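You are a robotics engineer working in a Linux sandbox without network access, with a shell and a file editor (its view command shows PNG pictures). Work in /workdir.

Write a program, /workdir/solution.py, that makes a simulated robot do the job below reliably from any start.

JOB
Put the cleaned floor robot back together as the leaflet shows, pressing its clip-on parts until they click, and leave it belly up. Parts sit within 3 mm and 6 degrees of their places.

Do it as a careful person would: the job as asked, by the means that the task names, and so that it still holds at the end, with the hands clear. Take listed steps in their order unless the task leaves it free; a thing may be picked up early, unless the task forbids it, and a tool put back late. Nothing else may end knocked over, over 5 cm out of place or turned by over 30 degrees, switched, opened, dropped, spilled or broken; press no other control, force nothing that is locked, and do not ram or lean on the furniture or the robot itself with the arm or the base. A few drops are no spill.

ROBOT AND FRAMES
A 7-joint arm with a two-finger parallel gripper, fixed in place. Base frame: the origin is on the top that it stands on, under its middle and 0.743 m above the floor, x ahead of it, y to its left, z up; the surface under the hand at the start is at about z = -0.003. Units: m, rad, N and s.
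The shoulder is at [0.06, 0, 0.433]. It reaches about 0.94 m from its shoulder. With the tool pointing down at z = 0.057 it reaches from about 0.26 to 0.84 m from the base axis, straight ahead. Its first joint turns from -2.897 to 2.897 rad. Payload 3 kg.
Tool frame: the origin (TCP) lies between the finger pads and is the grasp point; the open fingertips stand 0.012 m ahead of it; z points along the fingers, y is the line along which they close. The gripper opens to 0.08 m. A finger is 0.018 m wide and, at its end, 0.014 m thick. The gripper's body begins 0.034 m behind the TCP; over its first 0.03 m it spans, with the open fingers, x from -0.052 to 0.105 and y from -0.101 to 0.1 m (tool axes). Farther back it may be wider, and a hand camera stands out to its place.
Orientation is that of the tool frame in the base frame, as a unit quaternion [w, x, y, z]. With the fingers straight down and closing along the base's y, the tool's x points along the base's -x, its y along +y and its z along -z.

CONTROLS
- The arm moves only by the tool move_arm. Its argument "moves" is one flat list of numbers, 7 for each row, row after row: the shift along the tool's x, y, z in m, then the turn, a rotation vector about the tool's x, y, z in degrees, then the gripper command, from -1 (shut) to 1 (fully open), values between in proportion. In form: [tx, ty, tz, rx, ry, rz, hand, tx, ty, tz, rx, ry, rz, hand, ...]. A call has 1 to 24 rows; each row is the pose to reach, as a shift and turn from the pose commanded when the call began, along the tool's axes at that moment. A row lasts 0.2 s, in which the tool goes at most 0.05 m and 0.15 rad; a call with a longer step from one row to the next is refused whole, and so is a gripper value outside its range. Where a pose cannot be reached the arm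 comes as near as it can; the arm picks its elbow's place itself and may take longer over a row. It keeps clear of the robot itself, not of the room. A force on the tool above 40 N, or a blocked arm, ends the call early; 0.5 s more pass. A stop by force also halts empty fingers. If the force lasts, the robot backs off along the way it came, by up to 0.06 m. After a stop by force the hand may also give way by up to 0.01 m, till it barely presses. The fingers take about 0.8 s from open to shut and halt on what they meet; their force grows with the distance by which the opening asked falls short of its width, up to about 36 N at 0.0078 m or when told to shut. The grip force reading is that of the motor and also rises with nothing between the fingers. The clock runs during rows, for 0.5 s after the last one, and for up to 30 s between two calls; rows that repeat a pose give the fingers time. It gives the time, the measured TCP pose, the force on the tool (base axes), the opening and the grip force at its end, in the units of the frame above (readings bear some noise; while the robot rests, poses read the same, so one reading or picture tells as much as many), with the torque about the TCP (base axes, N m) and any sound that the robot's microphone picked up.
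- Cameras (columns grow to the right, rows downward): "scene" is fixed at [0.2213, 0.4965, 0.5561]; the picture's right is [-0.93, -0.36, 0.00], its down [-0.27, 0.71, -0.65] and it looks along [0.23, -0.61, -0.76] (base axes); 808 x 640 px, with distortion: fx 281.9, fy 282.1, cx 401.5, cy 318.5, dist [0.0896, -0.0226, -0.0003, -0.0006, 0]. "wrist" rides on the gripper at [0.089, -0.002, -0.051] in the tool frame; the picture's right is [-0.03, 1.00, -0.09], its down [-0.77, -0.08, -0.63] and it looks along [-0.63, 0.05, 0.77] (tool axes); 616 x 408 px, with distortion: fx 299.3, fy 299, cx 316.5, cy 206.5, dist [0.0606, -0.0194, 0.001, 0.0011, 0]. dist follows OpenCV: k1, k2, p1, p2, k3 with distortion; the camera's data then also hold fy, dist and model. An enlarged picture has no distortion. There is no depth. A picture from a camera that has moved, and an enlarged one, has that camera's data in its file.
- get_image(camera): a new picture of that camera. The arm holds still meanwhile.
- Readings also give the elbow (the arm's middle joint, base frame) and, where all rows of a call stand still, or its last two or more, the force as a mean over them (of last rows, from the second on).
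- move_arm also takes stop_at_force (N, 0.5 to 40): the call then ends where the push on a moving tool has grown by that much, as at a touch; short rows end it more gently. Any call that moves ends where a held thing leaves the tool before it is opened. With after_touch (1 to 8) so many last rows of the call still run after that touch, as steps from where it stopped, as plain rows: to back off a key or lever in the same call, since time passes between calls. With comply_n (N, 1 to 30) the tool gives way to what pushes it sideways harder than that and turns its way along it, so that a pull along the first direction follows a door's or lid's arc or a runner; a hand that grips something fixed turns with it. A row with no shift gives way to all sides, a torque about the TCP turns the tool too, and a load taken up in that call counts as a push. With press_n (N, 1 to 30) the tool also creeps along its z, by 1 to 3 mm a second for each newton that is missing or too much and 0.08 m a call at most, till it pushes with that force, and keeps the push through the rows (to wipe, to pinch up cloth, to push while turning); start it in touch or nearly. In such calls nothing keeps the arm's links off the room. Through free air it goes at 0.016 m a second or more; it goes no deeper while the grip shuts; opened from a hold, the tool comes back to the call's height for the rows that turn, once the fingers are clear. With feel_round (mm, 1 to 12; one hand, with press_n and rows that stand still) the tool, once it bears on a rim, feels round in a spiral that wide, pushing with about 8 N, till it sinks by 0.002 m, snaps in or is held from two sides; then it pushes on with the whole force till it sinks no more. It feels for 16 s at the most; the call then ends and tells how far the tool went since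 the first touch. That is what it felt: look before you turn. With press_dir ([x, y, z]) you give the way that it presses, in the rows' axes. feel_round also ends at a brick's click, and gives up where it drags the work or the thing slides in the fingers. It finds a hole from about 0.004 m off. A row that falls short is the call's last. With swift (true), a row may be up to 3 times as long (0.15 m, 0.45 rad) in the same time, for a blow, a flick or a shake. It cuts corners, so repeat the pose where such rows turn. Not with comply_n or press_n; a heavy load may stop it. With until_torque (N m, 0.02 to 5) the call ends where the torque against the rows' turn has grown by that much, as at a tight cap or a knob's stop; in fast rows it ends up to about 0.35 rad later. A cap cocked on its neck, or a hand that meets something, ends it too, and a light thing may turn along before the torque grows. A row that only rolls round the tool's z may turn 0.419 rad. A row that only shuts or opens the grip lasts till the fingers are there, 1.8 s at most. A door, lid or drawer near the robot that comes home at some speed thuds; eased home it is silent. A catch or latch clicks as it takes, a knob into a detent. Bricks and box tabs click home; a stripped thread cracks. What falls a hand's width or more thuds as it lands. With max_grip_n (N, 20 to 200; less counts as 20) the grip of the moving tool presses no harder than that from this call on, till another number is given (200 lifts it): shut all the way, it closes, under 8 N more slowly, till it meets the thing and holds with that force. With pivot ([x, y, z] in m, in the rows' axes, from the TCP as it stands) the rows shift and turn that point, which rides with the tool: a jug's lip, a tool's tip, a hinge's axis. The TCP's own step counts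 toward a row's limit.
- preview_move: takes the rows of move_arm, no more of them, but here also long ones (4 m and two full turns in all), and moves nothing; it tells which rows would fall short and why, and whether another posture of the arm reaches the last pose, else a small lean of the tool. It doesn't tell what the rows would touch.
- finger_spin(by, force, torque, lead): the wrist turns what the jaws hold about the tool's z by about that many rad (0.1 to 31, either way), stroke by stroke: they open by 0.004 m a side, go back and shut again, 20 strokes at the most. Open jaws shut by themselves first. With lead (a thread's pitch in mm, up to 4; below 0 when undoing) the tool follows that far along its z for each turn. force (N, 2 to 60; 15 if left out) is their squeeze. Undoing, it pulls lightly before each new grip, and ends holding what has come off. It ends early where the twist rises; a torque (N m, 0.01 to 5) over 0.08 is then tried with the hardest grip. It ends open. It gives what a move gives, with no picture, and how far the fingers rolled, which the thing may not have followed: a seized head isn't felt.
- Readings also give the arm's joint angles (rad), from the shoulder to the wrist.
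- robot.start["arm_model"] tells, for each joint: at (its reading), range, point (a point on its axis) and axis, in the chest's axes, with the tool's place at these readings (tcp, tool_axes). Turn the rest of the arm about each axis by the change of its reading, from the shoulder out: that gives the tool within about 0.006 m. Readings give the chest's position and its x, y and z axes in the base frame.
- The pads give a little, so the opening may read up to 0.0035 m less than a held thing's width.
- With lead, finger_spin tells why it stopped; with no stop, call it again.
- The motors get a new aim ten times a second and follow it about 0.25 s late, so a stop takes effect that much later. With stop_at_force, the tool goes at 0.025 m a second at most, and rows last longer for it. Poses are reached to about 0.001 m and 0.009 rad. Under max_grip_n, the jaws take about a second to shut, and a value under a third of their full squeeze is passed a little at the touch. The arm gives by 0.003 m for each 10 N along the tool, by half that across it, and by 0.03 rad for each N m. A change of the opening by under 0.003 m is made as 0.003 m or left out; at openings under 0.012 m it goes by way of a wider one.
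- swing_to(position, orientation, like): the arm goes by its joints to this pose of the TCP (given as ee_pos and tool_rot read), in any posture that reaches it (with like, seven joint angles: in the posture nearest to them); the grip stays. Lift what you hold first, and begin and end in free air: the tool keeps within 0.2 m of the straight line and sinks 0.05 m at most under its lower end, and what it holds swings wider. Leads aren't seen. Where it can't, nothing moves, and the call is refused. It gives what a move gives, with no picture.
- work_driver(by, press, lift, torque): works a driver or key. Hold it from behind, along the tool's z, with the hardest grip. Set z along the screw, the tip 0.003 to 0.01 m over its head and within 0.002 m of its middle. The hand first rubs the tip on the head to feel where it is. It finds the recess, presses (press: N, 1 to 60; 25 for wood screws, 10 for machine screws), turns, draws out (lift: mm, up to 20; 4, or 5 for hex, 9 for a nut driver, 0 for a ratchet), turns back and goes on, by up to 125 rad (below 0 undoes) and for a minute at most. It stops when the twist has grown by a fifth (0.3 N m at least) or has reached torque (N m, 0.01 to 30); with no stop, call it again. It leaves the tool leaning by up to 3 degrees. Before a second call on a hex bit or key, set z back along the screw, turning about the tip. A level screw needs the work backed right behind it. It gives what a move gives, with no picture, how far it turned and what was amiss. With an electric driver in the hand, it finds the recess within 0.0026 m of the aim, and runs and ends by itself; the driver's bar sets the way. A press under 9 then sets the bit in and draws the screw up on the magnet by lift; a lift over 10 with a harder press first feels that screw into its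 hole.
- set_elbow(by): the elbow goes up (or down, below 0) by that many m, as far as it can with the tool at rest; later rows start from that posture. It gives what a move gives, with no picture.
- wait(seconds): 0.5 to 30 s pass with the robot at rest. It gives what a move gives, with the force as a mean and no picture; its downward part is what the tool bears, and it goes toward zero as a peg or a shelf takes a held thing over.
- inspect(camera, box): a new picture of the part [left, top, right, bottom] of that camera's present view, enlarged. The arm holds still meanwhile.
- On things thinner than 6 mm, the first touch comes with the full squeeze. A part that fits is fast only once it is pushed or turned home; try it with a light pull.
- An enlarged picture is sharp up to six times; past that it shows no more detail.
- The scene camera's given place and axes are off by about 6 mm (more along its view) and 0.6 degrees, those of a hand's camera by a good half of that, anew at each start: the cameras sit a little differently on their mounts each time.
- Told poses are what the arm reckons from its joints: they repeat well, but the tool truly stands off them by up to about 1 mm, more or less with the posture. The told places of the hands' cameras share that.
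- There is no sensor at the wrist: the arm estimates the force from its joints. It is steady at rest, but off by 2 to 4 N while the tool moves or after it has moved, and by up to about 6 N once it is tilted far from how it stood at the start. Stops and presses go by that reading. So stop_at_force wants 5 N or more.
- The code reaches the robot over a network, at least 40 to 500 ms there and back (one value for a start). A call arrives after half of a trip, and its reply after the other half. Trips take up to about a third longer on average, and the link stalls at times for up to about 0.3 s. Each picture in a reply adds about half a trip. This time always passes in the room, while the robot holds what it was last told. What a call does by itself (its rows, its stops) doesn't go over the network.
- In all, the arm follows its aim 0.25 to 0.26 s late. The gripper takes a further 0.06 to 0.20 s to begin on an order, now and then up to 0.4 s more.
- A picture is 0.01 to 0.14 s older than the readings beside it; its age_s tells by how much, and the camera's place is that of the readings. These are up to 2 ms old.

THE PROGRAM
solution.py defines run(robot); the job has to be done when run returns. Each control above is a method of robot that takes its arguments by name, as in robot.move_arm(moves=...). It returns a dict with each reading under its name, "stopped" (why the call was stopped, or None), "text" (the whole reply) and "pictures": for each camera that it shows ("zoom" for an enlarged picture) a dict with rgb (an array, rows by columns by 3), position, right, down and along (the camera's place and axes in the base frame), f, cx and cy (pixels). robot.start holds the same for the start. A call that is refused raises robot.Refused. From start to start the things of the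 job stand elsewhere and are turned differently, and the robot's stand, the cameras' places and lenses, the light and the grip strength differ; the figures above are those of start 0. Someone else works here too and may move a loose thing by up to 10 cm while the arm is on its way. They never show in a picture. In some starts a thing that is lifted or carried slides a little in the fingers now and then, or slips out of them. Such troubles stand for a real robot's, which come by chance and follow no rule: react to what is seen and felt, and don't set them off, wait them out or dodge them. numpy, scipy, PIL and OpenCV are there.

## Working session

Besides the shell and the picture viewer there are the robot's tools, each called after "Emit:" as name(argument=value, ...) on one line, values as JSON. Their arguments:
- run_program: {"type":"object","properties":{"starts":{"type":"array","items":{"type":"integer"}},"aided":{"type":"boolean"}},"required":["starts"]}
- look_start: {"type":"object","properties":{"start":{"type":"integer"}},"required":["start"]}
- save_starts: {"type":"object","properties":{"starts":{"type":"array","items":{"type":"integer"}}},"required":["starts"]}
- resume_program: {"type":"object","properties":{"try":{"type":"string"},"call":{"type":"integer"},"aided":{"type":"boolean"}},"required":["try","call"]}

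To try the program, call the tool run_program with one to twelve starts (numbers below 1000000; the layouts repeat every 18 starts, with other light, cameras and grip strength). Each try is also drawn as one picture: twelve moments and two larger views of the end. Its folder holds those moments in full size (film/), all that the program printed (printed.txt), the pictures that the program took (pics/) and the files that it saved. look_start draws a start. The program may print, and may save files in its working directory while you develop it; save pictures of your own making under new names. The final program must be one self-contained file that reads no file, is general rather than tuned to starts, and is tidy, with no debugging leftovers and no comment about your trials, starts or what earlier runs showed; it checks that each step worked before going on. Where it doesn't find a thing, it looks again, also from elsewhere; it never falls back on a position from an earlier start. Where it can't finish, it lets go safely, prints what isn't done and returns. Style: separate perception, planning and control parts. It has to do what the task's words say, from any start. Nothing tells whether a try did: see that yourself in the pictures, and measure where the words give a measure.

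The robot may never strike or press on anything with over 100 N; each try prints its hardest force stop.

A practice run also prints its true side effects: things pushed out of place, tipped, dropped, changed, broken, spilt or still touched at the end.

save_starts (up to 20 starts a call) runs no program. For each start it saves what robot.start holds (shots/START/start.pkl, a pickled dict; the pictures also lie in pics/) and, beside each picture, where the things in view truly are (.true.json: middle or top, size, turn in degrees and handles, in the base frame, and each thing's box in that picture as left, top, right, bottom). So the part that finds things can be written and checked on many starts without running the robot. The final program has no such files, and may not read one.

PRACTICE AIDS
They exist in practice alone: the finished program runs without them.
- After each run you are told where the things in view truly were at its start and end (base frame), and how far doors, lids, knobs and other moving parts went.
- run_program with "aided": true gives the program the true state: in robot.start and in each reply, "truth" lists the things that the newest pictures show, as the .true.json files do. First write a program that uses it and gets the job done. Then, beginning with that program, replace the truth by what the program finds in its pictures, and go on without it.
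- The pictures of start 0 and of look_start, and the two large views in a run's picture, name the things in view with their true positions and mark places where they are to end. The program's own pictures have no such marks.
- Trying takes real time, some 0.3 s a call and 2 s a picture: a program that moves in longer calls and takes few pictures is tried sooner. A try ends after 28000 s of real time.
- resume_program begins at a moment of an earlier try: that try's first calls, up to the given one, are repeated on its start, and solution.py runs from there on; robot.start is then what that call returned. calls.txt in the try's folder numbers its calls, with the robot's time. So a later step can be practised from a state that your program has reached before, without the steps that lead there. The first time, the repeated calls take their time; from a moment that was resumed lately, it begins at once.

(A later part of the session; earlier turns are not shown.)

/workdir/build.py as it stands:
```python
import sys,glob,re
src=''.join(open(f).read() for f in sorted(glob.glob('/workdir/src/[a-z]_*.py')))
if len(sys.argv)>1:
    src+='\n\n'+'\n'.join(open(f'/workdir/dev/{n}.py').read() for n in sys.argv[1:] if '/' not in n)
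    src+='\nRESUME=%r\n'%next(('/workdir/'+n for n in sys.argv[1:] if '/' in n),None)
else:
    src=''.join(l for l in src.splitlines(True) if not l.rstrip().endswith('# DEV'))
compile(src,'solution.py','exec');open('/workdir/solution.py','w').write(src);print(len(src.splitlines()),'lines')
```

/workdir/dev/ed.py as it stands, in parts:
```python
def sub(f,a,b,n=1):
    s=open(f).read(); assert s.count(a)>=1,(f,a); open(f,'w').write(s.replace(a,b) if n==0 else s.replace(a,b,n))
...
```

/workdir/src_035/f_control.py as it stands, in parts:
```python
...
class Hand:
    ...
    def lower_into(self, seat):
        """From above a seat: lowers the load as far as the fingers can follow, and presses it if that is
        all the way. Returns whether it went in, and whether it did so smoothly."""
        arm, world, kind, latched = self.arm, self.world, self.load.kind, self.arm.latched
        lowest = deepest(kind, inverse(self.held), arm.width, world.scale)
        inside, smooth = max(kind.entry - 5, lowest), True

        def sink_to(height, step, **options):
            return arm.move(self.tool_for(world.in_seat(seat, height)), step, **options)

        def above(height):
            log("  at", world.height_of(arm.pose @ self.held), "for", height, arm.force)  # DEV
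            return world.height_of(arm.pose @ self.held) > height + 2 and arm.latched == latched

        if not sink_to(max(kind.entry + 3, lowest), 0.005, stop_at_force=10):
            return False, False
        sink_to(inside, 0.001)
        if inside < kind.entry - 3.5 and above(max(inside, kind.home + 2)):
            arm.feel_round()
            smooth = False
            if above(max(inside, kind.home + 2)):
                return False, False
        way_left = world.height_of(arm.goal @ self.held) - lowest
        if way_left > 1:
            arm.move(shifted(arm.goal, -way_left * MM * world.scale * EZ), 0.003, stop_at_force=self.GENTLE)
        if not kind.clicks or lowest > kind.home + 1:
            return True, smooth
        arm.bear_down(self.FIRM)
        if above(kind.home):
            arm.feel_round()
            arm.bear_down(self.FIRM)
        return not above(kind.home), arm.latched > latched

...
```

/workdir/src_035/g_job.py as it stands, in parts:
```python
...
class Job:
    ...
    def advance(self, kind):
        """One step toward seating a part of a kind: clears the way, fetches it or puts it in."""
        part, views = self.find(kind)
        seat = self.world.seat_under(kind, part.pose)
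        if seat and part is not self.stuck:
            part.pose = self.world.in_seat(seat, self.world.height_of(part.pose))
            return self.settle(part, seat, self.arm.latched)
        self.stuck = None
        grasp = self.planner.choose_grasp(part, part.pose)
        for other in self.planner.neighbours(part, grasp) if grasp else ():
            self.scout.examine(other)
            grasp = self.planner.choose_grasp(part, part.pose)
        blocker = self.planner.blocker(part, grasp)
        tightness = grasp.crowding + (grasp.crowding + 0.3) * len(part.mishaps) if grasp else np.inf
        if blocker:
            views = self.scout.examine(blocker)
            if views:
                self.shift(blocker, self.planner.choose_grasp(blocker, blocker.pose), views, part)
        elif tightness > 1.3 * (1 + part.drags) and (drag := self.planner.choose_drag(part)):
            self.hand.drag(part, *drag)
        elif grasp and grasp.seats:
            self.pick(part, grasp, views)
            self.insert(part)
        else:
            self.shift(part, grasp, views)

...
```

```bash
cd /workdir; python3 - <<'EOF'
exec(open('dev/ed.py').read())
sub(F, """        inside, smooth = max(kind.entry - 5, lowest), True
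""", """        inside, smooth = max(kind.entry - 5, lowest), True
        at_catch, past_rim = sorted((inside, kind.home + 2))
""")
sub(F, "above(max(inside, kind.home + 2))", "above(past_rim)", 0)
sub(F, "above(kind.home)", "above(at_catch)", 0)
sub(G, "tightness = grasp.crowding + (grasp.crowding + 0.3) * len(part.mishaps) if grasp else np.inf", "tightness = (grasp.crowding + 0.2) * (1 + 0.3 * len(part.mishaps) ** 2) if grasp else np.inf")
sub(G, "tightness > 1.3 * (1 + part.drags)", "tightness > 1.5 * (1 + part.drags)")
EOF
sed -n '/def lower_into/,/def twist_to/p' src/f_control.py; cat src/a_geometry.py | sed -n 1,60p; cat src/c_fitting.py | sed -n '/^def sample/,$p'
```

```text
    def lower_into(self, seat):
        """From above a seat: lowers the load as far as the fingers can follow, and presses it if that is
        all the way. Returns whether it went in, and whether it did so smoothly."""
        arm, world, kind, latched = self.arm, self.world, self.load.kind, self.arm.latched
        lowest = deepest(kind, inverse(self.held), arm.width, world.scale)
        inside, smooth = max(kind.entry - 5, lowest), True
        at_catch, past_rim = sorted((inside, kind.home + 2))

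        def sink_to(height, step, **options):
            return arm.move(self.tool_for(world.in_seat(seat, height)), step, **options)

        def above(height):
            log("  at", world.height_of(arm.pose @ self.held), "for", height, arm.force)  # DEV
            return world.height_of(arm.pose @ self.held) > height + 2 and arm.latched == latched

        if not sink_to(max(kind.entry + 3, lowest), 0.005, stop_at_force=10):
            return False, False
        sink_to(inside, 0.001)
        if inside < kind.entry - 3.5 and above(past_rim):
            arm.feel_round()
            smooth = False
            if above(past_rim):
                return False, False
        way_left = world.height_of(arm.goal @ self.held) - lowest
        if way_left > 1:
            arm.move(shifted(arm.goal, -way_left * MM * world.scale * EZ), 0.003, stop_at_force=self.GENTLE)
        if not kind.clicks or lowest > kind.home + 1:
            return True, smooth
        arm.bear_down(self.FIRM)
        if above(at_catch):
            arm.feel_round()
            arm.bear_down(self.FIRM)
        return not above(at_catch), arm.latched > latched

    def twist_to(self, seat):
"""Reassembles the floor robot in the order of its leaflet.

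Perception fits edge models of the body and its parts to pictures of the hand camera, which
it calibrates on the body. Planning picks reachable, collision-free views, grasps and paths.
Control moves the arm. The job part strings these together and checks every step.
"""
from contextlib import suppress
from dataclasses import dataclass, field, replace
from functools import cached_property, lru_cache
from itertools import cycle, islice, product

import cv2
import numpy as np
from scipy import fft, ndimage
from scipy.spatial.distance import cdist
from scipy.spatial.transform import Rotation

# ======================================================================================
# Geometry
# ======================================================================================

MM = 1e-3
EX, EY, EZ = np.eye(3)


def unit(v):
    v = np.asarray(v, float)
    return v / np.maximum(np.linalg.norm(v, axis=-1, keepdims=True), 1e-12)


def rotation(vector):
    return cv2.Rodrigues(np.asarray(vector, float))[0]


def rotation_vector(matrix):
    """Axis times angle of a rotation matrix, exact for small angles too."""
    half = 0.5 * (matrix - matrix.T)[[2, 0, 1], [1, 2, 0]]
    if np.trace(matrix) > 2.9999:
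        return half
    return cv2.Rodrigues(np.ascontiguousarray(matrix))[0].ravel()


def frame(position=(0, 0, 0), axes=None, yaw=0.0):
    """4 x 4 pose from a position and either a rotation matrix or a turn about z."""
    pose = np.eye(4)
    pose[:3, :3] = rotation(EZ * yaw) if axes is None else axes
    pose[:3, 3] = position
    return pose


def inverse(pose):
    return np.linalg.inv(pose)


def transform(pose, points):
    return np.asarray(points, float) @ pose[:3, :3].T + pose[:3, 3]


def shifted(pose, shift):
    return frame(pose[:3, 3] + shift, pose[:3, :3])
def sample(image, pixels):
    flat = pixels.reshape(len(pixels), -1, 2).astype(np.float32)
    values = cv2.remap(image, flat, None, cv2.INTER_LINEAR, borderMode=cv2.BORDER_REPLICATE)
    return values.reshape(pixels.shape[:-1] + image.shape[2:])


class EdgeMatch:
    """Picture edges found across the visible edges of a shape, within `reach` metres of them."""
    STEPS = 10

    def __init__(self, view, shape, pose, scale, reach, screens):
        eye = view.pose[:3, 3]
        index, local, weight = shape.seen_from(transform(inverse(pose), eye) / scale)
        points = transform(pose, local * scale)
        keep = view.shows(points, screens)
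        self.view, self.index, self.points = view, index[keep], points[keep]
        self.facing = index
        self.weight = weight[keep]
        if keep.any():
            self._search(shape.samples[self.index], pose, reach)

    def _search(self, rows, pose, reach):
        view = self.view
        pixels, depth = view.project(self.points)
        self.pixel_size = depth / view.f
        along = view.project(self.points + 1e-4 * rows[:, 3:6] @ pose[:3, :3].T)[0] - pixels
        self.weight = self.weight * np.minimum(np.linalg.norm(along, axis=1) * self.pixel_size / 1e-4, 1)
        along = unit(along)
        normal = np.c_[-along[:, 1], along[:, 0]]
        self.in_camera = np.c_[normal, -(normal * (pixels - view.centre)).sum(1) / view.f]
        self.direction = self.in_camera @ view.pose[:3, :3].T

        step = np.maximum(reach / self.STEPS / self.pixel_size, 0.6)
        ticks = np.arange(-self.STEPS - 2, self.STEPS + 3)
        grid = (ticks[:, None, None] * normal[:, None, None]
                + np.array([-3, -1.5, 0, 1.5, 3])[:, None] * along[:, None, None])
        profile = sample(view.tones(0.8 * np.median(step)),
                         pixels[:, None, None] + grid * step[:, None, None, None]).mean(2)
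        change = profile[:, 2:] - profile[:, :-2]
        slope = np.sqrt((change ** 2).mean(2))
        before, middle, after = slope[:, :-2], slope[:, 1:-1], slope[:, 2:]
        peak = (middle >= before) & (middle > after) & (change[:, 1:-1].sum(2) * rows[:, 14:15] <= 0)
        fine = 0.5 * (after - before) / np.maximum(2 * middle - before - after, 1e-9)
        self.offset = (ticks[2:-2] + np.clip(fine, -0.5, 0.5)) * (step * self.pixel_size)[:, None]
        self.strength = (peak * middle ** 2 / (middle ** 2 + 0.015 ** 2)
                         * np.sqrt(middle / (middle.max(1, keepdims=True) + 1e-9)))

    def pull(self, moved, spread):
        """Per sample that has moved by `moved`: how far off its edge is and how sure that is."""
        spread = np.hypot(spread, 0.5 * self.pixel_size)
        gap = self.offset - np.reshape(moved, (-1, 1))
        vote = self.strength * np.exp(-0.5 * (gap / spread[:, None]) ** 2)
        total = vote.sum(1)
        return (vote * gap).sum(1) / (total + 1e-9), total / (total + 0.15), spread


@dataclass
class Fit:
    """A fitted pose; `support` is the share of the visible edges that the pictures bear out,
    `evidence` their length beyond what chance would give."""
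    pose: np.ndarray
    scale: float
    support: float = 0.0
    in_sight: float = 0.0
    evidence: float = 0.0
    matches: list = field(default_factory=list)


FLAT = (0.02, 0.02, 0.002, 0.003, 0.003, 0.3)
LEVEL = (0.02, 0.02, 0.0004, 0.002, 0.002, 0.3)
RESTING = (0.02, 0.02, 0.001, 0.05, 0.05, 0.3)
FREE = (0.02, 0.02, 0.01, 0.15, 0.15, 0.3)
ROLLING = (0.02, 0.02, 0.01, 0.0, 0.15, 0.3)
TUMBLED = (0.02, 0.02, 0.02, 0.3, 0.3, 0.3)
IN_JAWS = (0.002, 0.0005, 0.0015, 0.01, 0.05, 0.015)
SLID_IN_JAWS = (0.006, 0.0005, 0.004, 0.01, 0.2, 0.015)
UNMOVED = (0.001, 0.001, 0.0007, 0.003, 0.003, 0.005)
MOUNT_SLACK = (0.004, 0.004, 0.004, 0.008, 0.008, 0.008)
STATION_SLACK = 0.25 * MM


def fit_shape(shape, views, pose, scale, slack=FREE, reaches=(6, 4, 2.5, 1.5, 0.8), screens=(),
              scale_slack=0.0, calibrate=False, pivot=None):
    """Moves a shape's pose till its edges lie on those in the views.

    `slack` is how far the pose may be off along and about the axes of `pivot`, a frame that rides
    with the shape (its own by default); `reaches` are the search widths in mm. With `calibrate` the camera mount shared by the views is corrected too.
    Each place from which pictures were taken may be off a little, as the arm's poses are.
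    """
    places = [tuple(np.round(view.told[:3, 3] / 0.005)) for view in views]
    stations = list(dict.fromkeys(places))
    prior = np.r_[slack, scale_slack, np.array(MOUNT_SLACK) * calibrate,
                  [STATION_SLACK * (len(stations) > 1)] * (3 * len(stations))]
    total = np.zeros(len(prior))
    pivot = pose if pivot is None else pivot
    on_pivot = inverse(pivot) @ pose
    for reach in reaches:
        matches, jacobians = [], []
        for view, place in zip(views, places):
            match = EdgeMatch(view, shape, pose, scale, reach * MM, screens)
            if len(match.index):
                matches.append(match)
                jacobians.append(edge_jacobian(match, pivot, scale, stations.index(place), len(prior)) * prior)
        if not matches:
            return Fit(pose, scale)
        step = np.zeros(len(prior))
        for spread in reach * MM * np.array([0.5, 0.5, 0.4, 0.33, 0.27, 0.22, 0.22]):
            normal, force = np.eye(len(prior)), -(total + step)
            for match, jacobian in zip(matches, jacobians):
                gap, sure, noise = match.pull(jacobian @ step, spread)
                weighted = jacobian.T * (match.weight * sure / noise ** 2 / 8)
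                normal, force = normal + weighted @ jacobian, force + weighted @ gap
            step += np.linalg.solve(normal, force)
        total += step
        step = step * prior
        pivot = pivot @ frame(step[:3], rotation(step[3:6]))
        pose = pivot @ on_pivot
        scale += step[6]
        if calibrate:
            views[0].mount[:] = views[0].mount @ frame(step[7:10], rotation(step[10:13]))
    return judge(shape, views, pose, scale, screens, max(reaches[-1], 1.5))


def edge_jacobian(match, pivot, scale, station, size):
    """How the samples move across their edges with pose, scale, camera mount and station."""
    lever, across = transform(inverse(pivot), match.points), match.direction @ pivot[:3, :3]
    in_camera = transform(inverse(match.view.pose), match.points)
    jacobian = np.zeros((len(lever), size))
    jacobian[:, :13] = np.c_[across, np.cross(lever, across), (lever * across).sum(1) / scale,
                             -match.in_camera, -np.cross(in_camera, match.in_camera)]
    jacobian[:, 13 + 3 * station:16 + 3 * station] = match.direction
    return jacobian


def judge(shape, views, pose, scale, screens=(), reach=1.5):
    """How well the views bear out a shape at a pose."""
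    matches = [EdgeMatch(view, shape, pose, scale, reach * MM, screens) for view in views]
    matches = [match for match in matches if len(match.index)]
    if not matches:
        return Fit(pose, scale)
    found = sum((match.pull(0.0, 0.2 * reach * MM)[1] * match.weight).sum() for match in matches)
    total = sum(match.weight.sum() for match in matches)
    shown = np.concatenate([match.index for match in matches])
    in_sight = max(np.isin(match.facing, shown).mean() for match in matches)
    return Fit(pose, scale, 1.15 * found / total, in_sight, 1.15 * found - 0.4 * total, matches)
```

```bash
cd /workdir; python3 build.py aid devlog dropper; rm -rf src_036; cp -r src src_036
```

```text
2440 lines
```

Emit:
run_program(starts=[127,129,131,132,133,134,135,137,139], aided=true)

```text
start 127: the program ran to its end; ended at 2919 s after 1286 calls; force stops 1, the hardest at 40 N; side effects: none; picture: runs/036_start127/film.png
truly, at the start (base frame, m): floor robot body middle [0.459, -0.126, 0.04], turned -159.0 degrees; battery pack middle [0.184, -0.124, 0.021], turned -78.0 degrees; brush roller middle [0.891, 0.154, 0.01], turned 116.0 degrees; dust box middle [0.714, 0.214, 0.025], turned 180.0 degrees; mesh screen middle [0.276, -0.294, 0.011], turned 29.0 degrees; pleated filter middle [0.086, -0.387, 0.008], turned 111.0 degrees; battery cover middle [0.067, -0.212, 0.01], turned 118.0 degrees; brush guard middle [0.816, -0.051, 0.014], turned -23.0 degrees; axle clip middle [0.54, 0.274, 0.003], turned 59.0 degrees; wheel module middle [0.616, 0.025, 0.035], turned 49.0 degrees; side brush middle [0.564, 0.137, 0.01], turned 151.0 degrees; axle clip middle [0.78, 0.148, 0.011], turned 170.0 degrees; wheel module middle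 [0.289, -0.197, 0.035], turned 35.0 degrees; side brush middle [0.199, -0.26, 0.01], turned 6.0 degrees; ball caster middle [0.728, 0.133, 0.018], turned 78.0 degrees; mop plate middle [0.256, -0.448, 0.009], turned 177.0 degrees
truly, at the end (base frame, m): floor robot body middle [0.46, -0.126, 0.04], turned -159.0 degrees; brush roller middle [0.464, -0.137, 0.057], turned -159.0 degrees; dust box middle [0.489, -0.201, 0.054], turned -159.0 degrees; pleated filter middle [0.489, -0.201, 0.079], turned -159.0 degrees; battery cover middle [0.436, -0.062, 0.072], turned 21.0 degrees; brush guard middle [0.465, -0.137, 0.076], turned -159.0 degrees; axle clip middle [0.379, -0.169, 0.071], turned -159.0 degrees; wheel module middle [0.58, -0.093, 0.057], turned -159.0 degrees; side brush middle [0.334, -0.075, 0.077], turned -39.0 degrees; axle clip middle [0.55, -0.105, 0.071], turned -159.0 degrees; wheel module middle [0.349, -0.181, 0.056], turned 21.0 degrees; side brush middle [0.525, 0.018, 0.077], turned 81.0 degrees; ball caster middle [0.416, -0.01, 0.071], turned -117.0 degrees; mop plate middle [0.505, -0.244, 0.075], turned -159.0 degrees; service mat middle [0.464, -0.107, 0.001], turned -150.0 degrees; leaflet middle [0.639, -0.356, 0.127], turned -151.0 degrees
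brush roller: let go on purpose
brush roller: let go on purpose
axle clip: let go on purpose
wheel module: let go on purpose
mop plate: let go on purpose
ball caster: let go on purpose
All parts are home.

start 129: the program ran to its end; ended at 2488 s after 936 calls; force stops 0; side effects: none; picture: runs/036_start129/film.png
truly, at the start (base frame, m): floor robot body middle [0.452, 0.403, 0.04], turned 141.0 degrees; battery pack middle [0.274, 0.632, 0.022], turned 177.0 degrees; brush roller middle [0.71, 0.235, 0.019], turned 14.0 degrees; dust box middle [0.829, 0.344, 0.026], turned -43.0 degrees; mesh screen middle [0.203, 0.469, 0.013], turned -39.0 degrees; pleated filter middle [0.036, 0.564, 0.012], turned 92.0 degrees; battery cover middle [0.09, 0.692, 0.01], turned 4.0 degrees; brush guard middle [0.668, 0.092, 0.015], turned -70.0 degrees; axle clip middle [0.823, 0.275, 0.013], turned 89.0 degrees; wheel module middle [0.621, 0.322, 0.035], turned -26.0 degrees; side brush middle [0.704, 0.403, 0.012], turned -60.0 degrees; axle clip middle [0.855, 0.19, 0.005], turned 132.0 degrees; wheel module middle [0.287, 0.503, 0.035], turned 140.0 degrees; side brush middle [0.209, 0.551, 0.012], turned -24.0 degrees; ball caster middle [0.679, 0.334, 0.02], turned -3.0 degrees; mop plate middle [0.062, 0.423, 0.01], turned -39.0 degrees
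truly, at the end (base frame, m): floor robot body middle [0.454, 0.404, 0.04], turned 141.0 degrees; brush roller middle [0.447, 0.395, 0.057], turned 141.0 degrees; dust box middle [0.406, 0.344, 0.054], turned 141.0 degrees; pleated filter middle [0.406, 0.345, 0.078], turned -39.0 degrees; battery cover middle [0.495, 0.455, 0.071], turned 141.0 degrees; brush guard middle [0.447, 0.395, 0.074], turned -39.0 degrees; axle clip middle [0.379, 0.45, 0.07], turned 141.0 degrees; wheel module middle [0.539, 0.321, 0.057], turned -39.0 degrees; side brush middle [0.585, 0.423, 0.076], turned 141.0 degrees; axle clip middle [0.515, 0.34, 0.07], turned -39.0 degrees; wheel module middle [0.355, 0.469, 0.056], turned 141.0 degrees; side brush middle [0.446, 0.547, 0.076], turned 21.0 degrees; ball caster middle [0.529, 0.496, 0.07], turned -66.0 degrees; mop plate middle [0.378, 0.31, 0.074], turned 141.0 degrees; service mat middle [0.442, 0.416, 0.003], turned 150.0 degrees
battery pack: let go on purpose
battery cover: let go on purpose
battery cover: it slipped out of the fingers
dust box: let go on purpose
pleated filter: let go on purpose
mop plate: it slipped out of the fingers
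side brush: let go on purpose
All parts are home.

start 131: the program ran to its end; ended at 2026 s after 792 calls; force stops 1, the hardest at 40 N; side effects: none; picture: runs/036_start131/film.png
truly, at the start (base frame, m): floor robot body middle [0.369, 0.126, 0.039], turned -79.0 degrees; battery pack middle [0.475, -0.33, 0.017], turned 93.0 degrees; brush roller middle [0.352, 0.453, 0.017], turned -84.0 degrees; dust box middle [0.189, 0.501, 0.024], turned 70.0 degrees; mesh screen middle [0.453, -0.082, 0.011], turned 90.0 degrees; pleated filter middle [0.34, -0.334, 0.008], turned -7.0 degrees; battery cover middle [0.281, -0.249, 0.009], turned 99.0 degrees; brush guard middle [0.485, 0.522, 0.013], turned -143.0 degrees; axle clip middle [0.246, 0.441, 0.011], turned 24.0 degrees; wheel module middle [0.312, 0.326, 0.034], turned 70.0 degrees; side brush middle [0.195, 0.359, 0.01], turned 36.0 degrees; axle clip middle [0.055, 0.355, 0.003], turned 8.0 degrees; wheel module middle [0.352, -0.069, 0.034], turned 103.0 degrees; side brush middle [0.358, -0.143, 0.01], turned 120.0 degrees; ball caster middle [0.256, 0.599, 0.01], turned 80.0 degrees; mop plate middle [0.532, -0.157, 0.01], turned 95.0 degrees
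truly, at the end (base frame, m): floor robot body middle [0.37, 0.126, 0.039], turned -79.0 degrees; brush roller middle [0.381, 0.129, 0.056], turned -79.0 degrees; dust box middle [0.447, 0.141, 0.053], turned 101.0 degrees; pleated filter middle [0.447, 0.141, 0.077], turned 101.0 degrees; battery cover middle [0.304, 0.113, 0.07], turned 101.0 degrees; brush guard middle [0.381, 0.128, 0.073], turned 101.0 degrees; axle clip middle [0.364, 0.216, 0.069], turned 101.0 degrees; wheel module middle [0.358, 0.247, 0.055], turned 101.0 degrees; side brush middle [0.242, 0.212, 0.075], turned 161.0 degrees; axle clip middle [0.398, 0.041, 0.069], turned -79.0 degrees; wheel module middle [0.404, 0.01, 0.055], turned -79.0 degrees; side brush middle [0.3, 0.013, 0.075], turned 41.0 degrees; ball caster middle [0.25, 0.103, 0.069], turned 151.0 degrees; mop plate middle [0.491, 0.15, 0.073], turned 101.0 degrees; service mat middle [0.354, 0.126, 0.001], turned -84.0 degrees; leaflet middle [0.657, 0.222, 0.127], turned -85.0 degrees
battery pack: let go on purpose
brush roller: let go on purpose
brush guard: let go on purpose
wheel module: let go on purpose
wheel module: it slipped out of the fingers
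side brush: let go on purpose
All parts are home.

start 132: the program ran to its end; ended at 4876 s after 1586 calls; force stops 0; side effects: none; picture: runs/036_start132/film.png
truly, at the start (base frame, m): floor robot body middle [0.364, 0.072, 0.038], turned -94.0 degrees; battery pack middle [0.235, -0.134, 0.019], turned 81.0 degrees; brush roller middle [0.484, 0.505, 0.015], turned 78.0 degrees; dust box middle [0.265, 0.493, 0.023], turned -134.0 degrees; mesh screen middle [0.427, -0.153, 0.009], turned 83.0 degrees; pleated filter middle [0.39, -0.304, 0.008], turned -66.0 degrees; battery cover middle [0.191, -0.352, 0.007], turned -131.0 degrees; brush guard middle [0.597, 0.42, 0.008], turned -97.0 degrees; axle clip middle [0.363, 0.558, 0.001], turned -138.0 degrees; wheel module middle [0.369, 0.257, 0.032], turned 92.0 degrees; side brush middle [0.329, 0.327, 0.008], turned -50.0 degrees; axle clip middle [0.354, 0.486, 0.009], turned -51.0 degrees; wheel module middle [0.34, -0.131, 0.032], turned 85.0 degrees; side brush middle [0.322, -0.212, 0.008], turned 119.0 degrees; ball caster middle [0.329, 0.413, 0.016], turned -122.0 degrees; mop plate middle [0.498, -0.239, 0.008], turned -90.0 degrees
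truly, at the end (base frame, m): floor robot body middle [0.365, 0.072, 0.038], turned -94.0 degrees; brush roller middle [0.376, 0.071, 0.054], turned -94.0 degrees; dust box middle [0.445, 0.067, 0.052], turned -94.0 degrees; pleated filter middle [0.445, 0.068, 0.076], turned 86.0 degrees; battery cover middle [0.297, 0.077, 0.069], turned -94.0 degrees; brush guard middle [0.376, 0.072, 0.073], turned -94.0 degrees; axle clip middle [0.37, -0.019, 0.068], turned -94.0 degrees; wheel module middle [0.385, 0.194, 0.054], turned 86.0 degrees; side brush middle [0.4, 0.337, 0.008], turned 47.0 degrees; axle clip middle [0.383, 0.162, 0.068], turned -95.0 degrees; wheel module middle [0.368, -0.05, 0.054], turned -94.0 degrees; side brush middle [0.267, -0.02, 0.074], turned 27.0 degrees; ball caster middle [0.33, 0.413, 0.016], turned -122.0 degrees; mop plate middle [0.49, 0.064, 0.072], turned -94.0 degrees; leaflet middle [0.671, 0.091, 0.125], turned -96.0 degrees
battery pack: it has moved
battery pack: let go on purpose
axle clip: let go on purpose
wheel module: it slipped out of the fingers
pleated filter: let go on purpose
side brush: let go on purpose
side brush: there is no place to take it anew
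side brush: there is no place to take it anew
side brush: there is no place to take it anew
side brush: there is no place to take it anew
side brush: there is no place to take it anew
side brush: there is no place to take it anew
side brush: there is no place to take it anew
side brush: there is no place to take it anew
side brush: there is no place to take it anew
side brush: there is no place to take it anew
side brush: there is no place to take it anew
side brush: there is no place to take it anew
side brush: there is no place to take it anew
side brush: there is no place to take it anew
side brush: there is no place to take it anew
side brush: there is no place to take it anew
side brush: there is no place to take it anew
side brush: there is no place to take it anew
side brush: there is no place to take it anew
side brush: there is no place to take it anew
side brush: there is no place to take it anew
side brush: there is no place to take it anew
side brush: there is no place to take it anew
side brush: there is no place to take it anew
side brush: there is no place to take it anew
side brush: there is no place to take it anew
Stopped: the side brush cannot be fitted.
Not fitted: side brush, ball caster

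start 133: the program ran to its end; ended at 2180 s after 912 calls; force stops 0; side effects: none; picture: runs/036_start133/film.png
truly, at the start (base frame, m): floor robot body middle [0.403, 0.101, 0.037], turned -96.0 degrees; battery pack middle [0.22, -0.104, 0.018], turned -126.0 degrees; brush roller middle [0.538, 0.516, 0.015], turned -81.0 degrees; dust box middle [0.335, 0.496, 0.022], turned -157.0 degrees; mesh screen middle [0.422, -0.119, 0.009], turned 51.0 degrees; pleated filter middle [0.363, -0.259, 0.008], turned -12.0 degrees; battery cover middle [0.189, -0.284, 0.007], turned 19.0 degrees; brush guard middle [0.639, 0.437, 0.011], turned 118.0 degrees; axle clip middle [0.337, 0.557, 0.009], turned 35.0 degrees; wheel module middle [0.44, 0.296, 0.032], turned -112.0 degrees; side brush middle [0.315, 0.362, 0.008], turned -172.0 degrees; axle clip middle [0.466, 0.594, 0.001], turned 1.0 degrees; wheel module middle [0.341, -0.097, 0.032], turned 87.0 degrees; side brush middle [0.314, -0.184, 0.008], turned -49.0 degrees; ball caster middle [0.436, 0.361, 0.016], turned 44.0 degrees; mop plate middle [0.468, -0.267, 0.008], turned -83.0 degrees
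truly, at the end (base frame, m): floor robot body middle [0.403, 0.101, 0.037], turned -96.0 degrees; brush roller middle [0.415, 0.1, 0.054], turned -96.0 degrees; dust box middle [0.482, 0.093, 0.051], turned -96.0 degrees; pleated filter middle [0.482, 0.093, 0.076], turned 84.0 degrees; battery cover middle [0.337, 0.108, 0.068], turned 84.0 degrees; brush guard middle [0.415, 0.1, 0.072], turned 84.0 degrees; axle clip middle [0.424, 0.188, 0.067], turned 84.0 degrees; wheel module middle [0.427, 0.22, 0.053], turned -96.0 degrees; side brush middle [0.306, 0.221, 0.073], turned 144.0 degrees; axle clip middle [0.406, 0.011, 0.067], turned -96.0 degrees; wheel module middle [0.402, -0.02, 0.053], turned -96.0 degrees; side brush middle [0.285, 0.015, 0.073], turned 144.0 degrees; ball caster middle [0.282, 0.113, 0.068], turned 152.0 degrees; mop plate middle [0.526, 0.088, 0.071], turned 84.0 degrees; service mat middle [0.392, 0.109, -0.001], turned -103.0 degrees; leaflet middle [0.72, 0.119, 0.125], turned -103.0 degrees
battery pack: let go on purpose
battery cover: let go on purpose
axle clip: let go on purpose
axle clip: let go on purpose
wheel module: let go on purpose
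mop plate: let go on purpose
All parts are home.

start 134: the program ran to its end; ended at 2880 s after 1107 calls; force stops 4, the hardest at 40 N; side effects: none; picture: runs/036_start134/film.png
truly, at the start (base frame, m): floor robot body middle [0.38, 0.065, 0.043], turned -87.0 degrees; battery pack middle [0.236, -0.21, 0.024], turned -132.0 degrees; brush roller middle [0.431, 0.41, 0.021], turned -95.0 degrees; dust box middle [0.381, 0.564, 0.025], turned -155.0 degrees; mesh screen middle [0.422, -0.184, 0.014], turned 76.0 degrees; pleated filter middle [0.377, -0.371, 0.014], turned 152.0 degrees; battery cover middle [0.228, -0.332, 0.013], turned -132.0 degrees; brush guard middle [0.563, 0.441, 0.017], turned -125.0 degrees; axle clip middle [0.275, 0.455, 0.014], turned 62.0 degrees; wheel module middle [0.367, 0.267, 0.038], turned 116.0 degrees; side brush middle [0.258, 0.324, 0.013], turned -146.0 degrees; axle clip middle [0.264, 0.404, 0.014], turned 111.0 degrees; wheel module middle [0.338, -0.13, 0.038], turned 77.0 degrees; side brush middle [0.32, -0.218, 0.013], turned 144.0 degrees; ball caster middle [0.147, 0.356, 0.013], turned -103.0 degrees; mop plate middle [0.506, -0.246, 0.013], turned 103.0 degrees
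truly, at the end (base frame, m): floor robot body middle [0.38, 0.065, 0.043], turned -87.0 degrees; brush roller middle [0.392, 0.067, 0.061], turned -87.0 degrees; dust box middle [0.462, 0.07, 0.058], turned -87.0 degrees; pleated filter middle [0.462, 0.07, 0.083], turned -87.0 degrees; battery cover middle [0.311, 0.061, 0.075], turned -87.0 degrees; brush guard middle [0.392, 0.066, 0.079], turned -87.0 degrees; axle clip middle [0.387, 0.158, 0.074], turned 93.0 degrees; wheel module middle [0.385, 0.191, 0.06], turned -87.0 degrees; side brush middle [0.261, 0.172, 0.081], turned 154.0 degrees; axle clip middle [0.397, -0.026, 0.074], turned 94.0 degrees; wheel module middle [0.399, -0.059, 0.06], turned 93.0 degrees; side brush middle [0.293, -0.042, 0.081], turned 33.0 degrees; ball caster middle [0.254, 0.058, 0.075], turned -153.0 degrees; mop plate middle [0.508, 0.072, 0.079], turned 93.0 degrees; service mat middle [0.368, 0.077, 0.004], turned -95.0 degrees; leaflet middle [0.692, 0.083, 0.13], turned -93.0 degrees
battery pack: let go on purpose
axle clip: let go on purpose
brush guard: let go on purpose
wheel module: let go on purpose
wheel module: the fingers met something
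wheel module: the fingers met something
wheel module: the fingers met something
wheel module: the fingers met something
side brush: let go on purpose
ball caster: let go on purpose
ball caster: the fingers met something
All parts are home.

start 135: the program ran to its end; ended at 3902 s after 1458 calls; force stops 0; side effects: none; picture: runs/036_start135/film.png
truly, at the start (base frame, m): floor robot body middle [0.375, -0.304, 0.04], turned -180.0 degrees; battery pack middle [0.138, -0.204, 0.022], turned 18.0 degrees; brush roller middle [0.713, -0.298, 0.019], turned -175.0 degrees; dust box middle [0.846, -0.195, 0.022], turned -108.0 degrees; mesh screen middle [0.163, -0.388, 0.012], turned 8.0 degrees; pleated filter middle [0.025, -0.402, 0.012], turned 8.0 degrees; battery cover middle [0.099, -0.287, 0.011], turned -166.0 degrees; brush guard middle [0.744, -0.414, 0.015], turned -13.0 degrees; axle clip middle [0.633, -0.03, 0.005], turned 63.0 degrees; wheel module middle [0.578, -0.253, 0.035], turned -7.0 degrees; side brush middle [0.608, -0.149, 0.011], turned 22.0 degrees; axle clip middle [0.696, -0.168, 0.012], turned 172.0 degrees; wheel module middle [0.199, -0.308, 0.035], turned 10.0 degrees; side brush middle [-0.046, -0.264, 0.011], turned 139.0 degrees; ball caster middle [0.632, -0.221, 0.019], turned 171.0 degrees; mop plate middle [0.038, -0.455, 0.011], turned -172.0 degrees
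truly, at the end (base frame, m): floor robot body middle [0.376, -0.305, 0.04], turned -180.0 degrees; brush roller middle [0.377, -0.316, 0.057], turned -180.0 degrees; dust box middle [0.377, -0.383, 0.054], turned -180.0 degrees; pleated filter middle [0.377, -0.384, 0.078], turned -180.0 degrees; battery cover middle [0.376, -0.239, 0.071], turned -179.0 degrees; brush guard middle [0.376, -0.317, 0.075], turned 0.0 degrees; axle clip middle [0.288, -0.317, 0.07], turned -179.0 degrees; wheel module middle [0.496, -0.316, 0.056], turned 0.0 degrees; side brush middle [0.483, -0.196, 0.076], turned 60.0 degrees; axle clip middle [0.464, -0.316, 0.07], turned 180.0 degrees; wheel module middle [0.256, -0.317, 0.057], turned 0.0 degrees; side brush middle [0.278, -0.198, 0.076], turned 61.0 degrees; ball caster middle [0.375, -0.185, 0.07], turned -9.0 degrees; mop plate middle [0.377, -0.428, 0.074], turned -179.0 degrees; service mat middle [0.389, -0.3, 0.003], turned -175.0 degrees; leaflet middle [0.43, -0.62, 0.129], turned 180.0 degrees
battery pack: it slipped out of the fingers
brush roller: it slipped out of the fingers
axle clip: let go on purpose
brush guard: let go on purpose
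pleated filter: let go on purpose
side brush: let go on purpose
ball caster: let go on purpose
All parts are home.

start 137: the program ran to its end; ended at 5349 s after 1646 calls; force stops 0; side effects: none; picture: runs/036_start137/film.png
truly, at the start (base frame, m): floor robot body middle [0.374, 0.09, 0.04], turned -88.0 degrees; battery pack middle [0.243, -0.143, 0.021], turned 104.0 degrees; brush roller middle [0.408, 0.406, 0.018], turned -92.0 degrees; dust box middle [0.245, 0.472, 0.025], turned -140.0 degrees; mesh screen middle [0.44, -0.165, 0.011], turned 72.0 degrees; pleated filter middle [0.366, -0.336, 0.01], turned -147.0 degrees; battery cover middle [0.199, -0.352, 0.009], turned 21.0 degrees; brush guard middle [0.511, 0.425, 0.013], turned 79.0 degrees; axle clip middle [0.154, 0.321, 0.003], turned -91.0 degrees; wheel module middle [0.354, 0.282, 0.034], turned 99.0 degrees; side brush middle [0.239, 0.337, 0.01], turned 64.0 degrees; axle clip middle [0.355, 0.541, 0.003], turned 111.0 degrees; wheel module middle [0.347, -0.125, 0.034], turned 85.0 degrees; side brush middle [0.335, -0.194, 0.01], turned 159.0 degrees; ball caster middle [0.259, 0.409, 0.018], turned -134.0 degrees; mop plate middle [0.499, -0.264, 0.01], turned 88.0 degrees
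truly, at the end (base frame, m): floor robot body middle [0.374, 0.09, 0.04], turned -88.0 degrees; brush roller middle [0.386, 0.092, 0.057], turned -88.0 degrees; dust box middle [0.454, 0.093, 0.054], turned -88.0 degrees; pleated filter middle [0.453, 0.093, 0.079], turned 92.0 degrees; battery cover middle [0.306, 0.088, 0.071], turned -88.0 degrees; brush guard middle [0.386, 0.091, 0.075], turned 92.0 degrees; axle clip middle [0.383, 0.182, 0.07], turned 91.0 degrees; wheel module middle [0.382, 0.214, 0.056], turned 92.0 degrees; side brush middle [0.269, 0.181, 0.076], turned -88.0 degrees; axle clip middle [0.389, 0.0, 0.07], turned -88.0 degrees; wheel module middle [0.389, -0.032, 0.057], turned -88.0 degrees; side brush middle [0.285, -0.012, 0.076], turned 32.0 degrees; ball caster middle [0.25, 0.086, 0.071], turned -15.0 degrees; mop plate middle [0.5, 0.095, 0.075], turned 92.0 degrees; service mat middle [0.368, 0.075, 0.001], turned -92.0 degrees; leaflet middle [0.684, 0.084, 0.127], turned -90.0 degrees
axle clip: it has moved
axle clip: it slipped out of the fingers
brush guard: let go on purpose
wheel module: let go on purpose
dust box: let go on purpose
pleated filter: let go on purpose
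mop plate: let go on purpose
mop plate: it slipped out of the fingers
side brush: let go on purpose
All parts are home.

start 139: the program ran to its end; ended at 2331 s after 923 calls; force stops 0; side effects: none; picture: runs/036_start139/film.png
truly, at the start (base frame, m): floor robot body middle [0.361, 0.072, 0.039], turned -80.0 degrees; battery pack middle [0.251, -0.222, 0.021], turned -180.0 degrees; brush roller middle [0.374, 0.386, 0.019], turned -89.0 degrees; dust box middle [0.207, 0.404, 0.025], turned -67.0 degrees; mesh screen middle [0.426, -0.141, 0.012], turned -119.0 degrees; pleated filter middle [0.363, -0.337, 0.012], turned -98.0 degrees; battery cover middle [0.237, -0.344, 0.011], turned 69.0 degrees; brush guard middle [0.498, 0.401, 0.015], turned 6.0 degrees; axle clip middle [0.291, 0.395, 0.012], turned 101.0 degrees; wheel module middle [0.341, 0.27, 0.034], turned -111.0 degrees; side brush middle [0.194, 0.282, 0.011], turned -164.0 degrees; axle clip middle [0.034, 0.356, 0.005], turned -6.0 degrees; wheel module middle [0.356, -0.121, 0.034], turned 105.0 degrees; side brush middle [0.342, -0.205, 0.011], turned 7.0 degrees; ball caster middle [0.244, 0.536, 0.012], turned -97.0 degrees; mop plate middle [0.5, -0.276, 0.011], turned -66.0 degrees
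truly, at the end (base frame, m): floor robot body middle [0.362, 0.072, 0.039], turned -80.0 degrees; brush roller middle [0.373, 0.076, 0.056], turned -80.0 degrees; dust box middle [0.436, 0.086, 0.053], turned -80.0 degrees; pleated filter middle [0.436, 0.085, 0.076], turned 100.0 degrees; battery cover middle [0.298, 0.061, 0.069], turned 100.0 degrees; brush guard middle [0.372, 0.074, 0.073], turned -80.0 degrees; axle clip middle [0.357, 0.159, 0.068], turned 100.0 degrees; wheel module middle [0.351, 0.189, 0.055], turned -80.0 degrees; side brush middle [0.239, 0.157, 0.074], turned 160.0 degrees; axle clip middle [0.388, -0.01, 0.068], turned 100.0 degrees; wheel module middle [0.393, -0.04, 0.055], turned -80.0 degrees; side brush middle [0.287, -0.054, 0.074], turned -79.0 degrees; ball caster middle [0.246, 0.051, 0.069], turned -7.0 degrees; mop plate middle [0.479, 0.094, 0.072], turned 100.0 degrees; leaflet middle [0.655, 0.112, 0.129], turned -87.0 degrees; service mat middle [0.353, 0.071, 0.003], turned -89.0 degrees
battery pack: let go on purpose
battery cover: let go on purpose
axle clip: let go on purpose
wheel module: let go on purpose
wheel module: there is no clear way
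All parts are home.
```

```bash
cd /workdir && ls && wc -l src/* && grep -n "def \|^class " src/g_job.py src/e_planning.py
```

```text
all.txt
build.py
dev
knocks
lg
lgr
m0.png
m1.png
m2.png
o1.txt
o2.txt
pics
runs
shots
solution.py
src
src_020
src_025
src_026
src_028
src_029
src_030
src_033
src_035
src_036
start0
v.png
v0.png
v1.png
v2.png
   192 src/a_geometry.py
   499 src/b_models.py
   194 src/c_fitting.py
   279 src/d_finding.py
   478 src/e_planning.py
   287 src/f_control.py
   411 src/g_job.py
  2340 total
src/g_job.py:5:class Scout:
src/g_job.py:9:    def __init__(self, hand, camera):
src/g_job.py:14:    def face(self, points, *how):
src/g_job.py:23:    def survey(self):
src/g_job.py:37:    def locate_body(self):
src/g_job.py:49:    def locate_leaflet(self, views):
src/g_job.py:61:    def calibrate(self):
src/g_job.py:77:    def search(self, kinds, near=None):
src/g_job.py:100:    def spot(self, kinds, chart):
src/g_job.py:102:        def may_lie(kind, pose):
src/g_job.py:118:    def follow_up(self, doubtful):
src/g_job.py:130:    def look_at(self, points, *how):
src/g_job.py:134:    def examine(self, part):
src/g_job.py:156:    def confirm(self, part, earlier):
src/g_job.py:168:    def measure_hold(self, views=None):
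src/g_job.py:182:    def sight(self, seat):
src/g_job.py:195:    def shows_home(self, part, seat):
src/g_job.py:205:    def relocate_body(self):
src/g_job.py:222:    def review(self):
src/g_job.py:236:class Job:
src/g_job.py:239:    def __init__(self, robot):
src/g_job.py:247:    def find(self, kind):
src/g_job.py:261:    def pick(self, part, grasp, views):
src/g_job.py:270:    def resting_place(self, part, grasp, away_from):
src/g_job.py:286:    def shift(self, part, grasp, views, away_from=None):
src/g_job.py:296:    def goes_in(self, part, seat):
src/g_job.py:313:    def insert(self, part):
src/g_job.py:327:    def settle(self, part, seat, latched):
src/g_job.py:340:    def advance(self, kind):
src/g_job.py:366:    def recover(self, trouble):
src/g_job.py:380:    def assemble(self):
src/g_job.py:395:    def run(self):
src/g_job.py:410:def run(robot):
src/e_planning.py:16:def fingers(opening):
src/e_planning.py:31:def finger_skin(opening):
src/e_planning.py:35:class Kinematics:
src/e_planning.py:41:    def __init__(self, start):
src/e_planning.py:52:    def chain(self, joints):
src/e_planning.py:62:    def solve(self, pose, posture=PLAIN):
src/e_planning.py:88:    def forearm(self, joints):
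src/e_planning.py:95:    def to_polar(self, pose):
src/e_planning.py:104:    def from_polar(self, polar):
src/e_planning.py:111:class Grasp:
src/e_planning.py:124:    def swept(self, pose):
src/e_planning.py:131:def tool_on_part(grip, scale, place=(0, 0), turn=0.0, pitch=0.0):
src/e_planning.py:138:def grasps_of(kind, scale):
src/e_planning.py:157:def ways_to_turn(shape, scale, axis):
src/e_planning.py:174:def righted(poses, costs, tool, width):
src/e_planning.py:184:def turning_grasps_of(kind, scale):
src/e_planning.py:200:def deepest(kind, tool, width, scale):
src/e_planning.py:207:def steps_between(corners, longest):
src/e_planning.py:214:def backed_off(pose, length):
src/e_planning.py:219:class Stance:
src/e_planning.py:225:class Planner:
src/e_planning.py:230:    def __init__(self, start, world, camera_in_tool):
src/e_planning.py:233:    def obstacles(self, *without, ground=-np.inf):
src/e_planning.py:239:    def forearm_clearance(self, joints):
src/e_planning.py:244:    def stance(self, *poses, postures=Kinematics.POSTURES):
src/e_planning.py:255:    def stance_at(self, joints):
src/e_planning.py:258:    def detours(self, start, goal):
src/e_planning.py:273:    def route(self, start, goal, opening, load=None, without=None):
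src/e_planning.py:279:        def room(joints):
src/e_planning.py:283:        def spare(joints):
src/e_planning.py:308:    def aim(self, target, heading, slant, away):
src/e_planning.py:313:    def bearing(self, point):
src/e_planning.py:316:    def spots_to_search(self, on_body):
src/e_planning.py:327:    def viewpoints(self, points, away=0.22, veer=0.0, slants=(0.25, 0.5, 0, 0.75)):
src/e_planning.py:343:    def lifted(self, pose, height, opening):
src/e_planning.py:349:    def crowding(self, pose, opening, obstacles, swept=()):
src/e_planning.py:357:    def choose_grasp(self, part, pose, dearest=DEAREST, without=()):
src/e_planning.py:363:        def grasps():
src/e_planning.py:383:    def neighbours(self, part, grasp):
src/e_planning.py:389:    def blocker(self, part, grasp):
src/e_planning.py:400:    def way_out(self, part):
src/e_planning.py:405:        def room(way):
src/e_planning.py:411:    def choose_drag(self, part):
src/e_planning.py:428:    def choose_seat(self, part, tool):
src/e_planning.py:443:    def choose_push(self, part, seat, joints):
src/e_planning.py:455:    def free_places(self, part, away_from=None):
src/e_planning.py:470:    def allows_regrasp(self, part, grasp, pose):
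```

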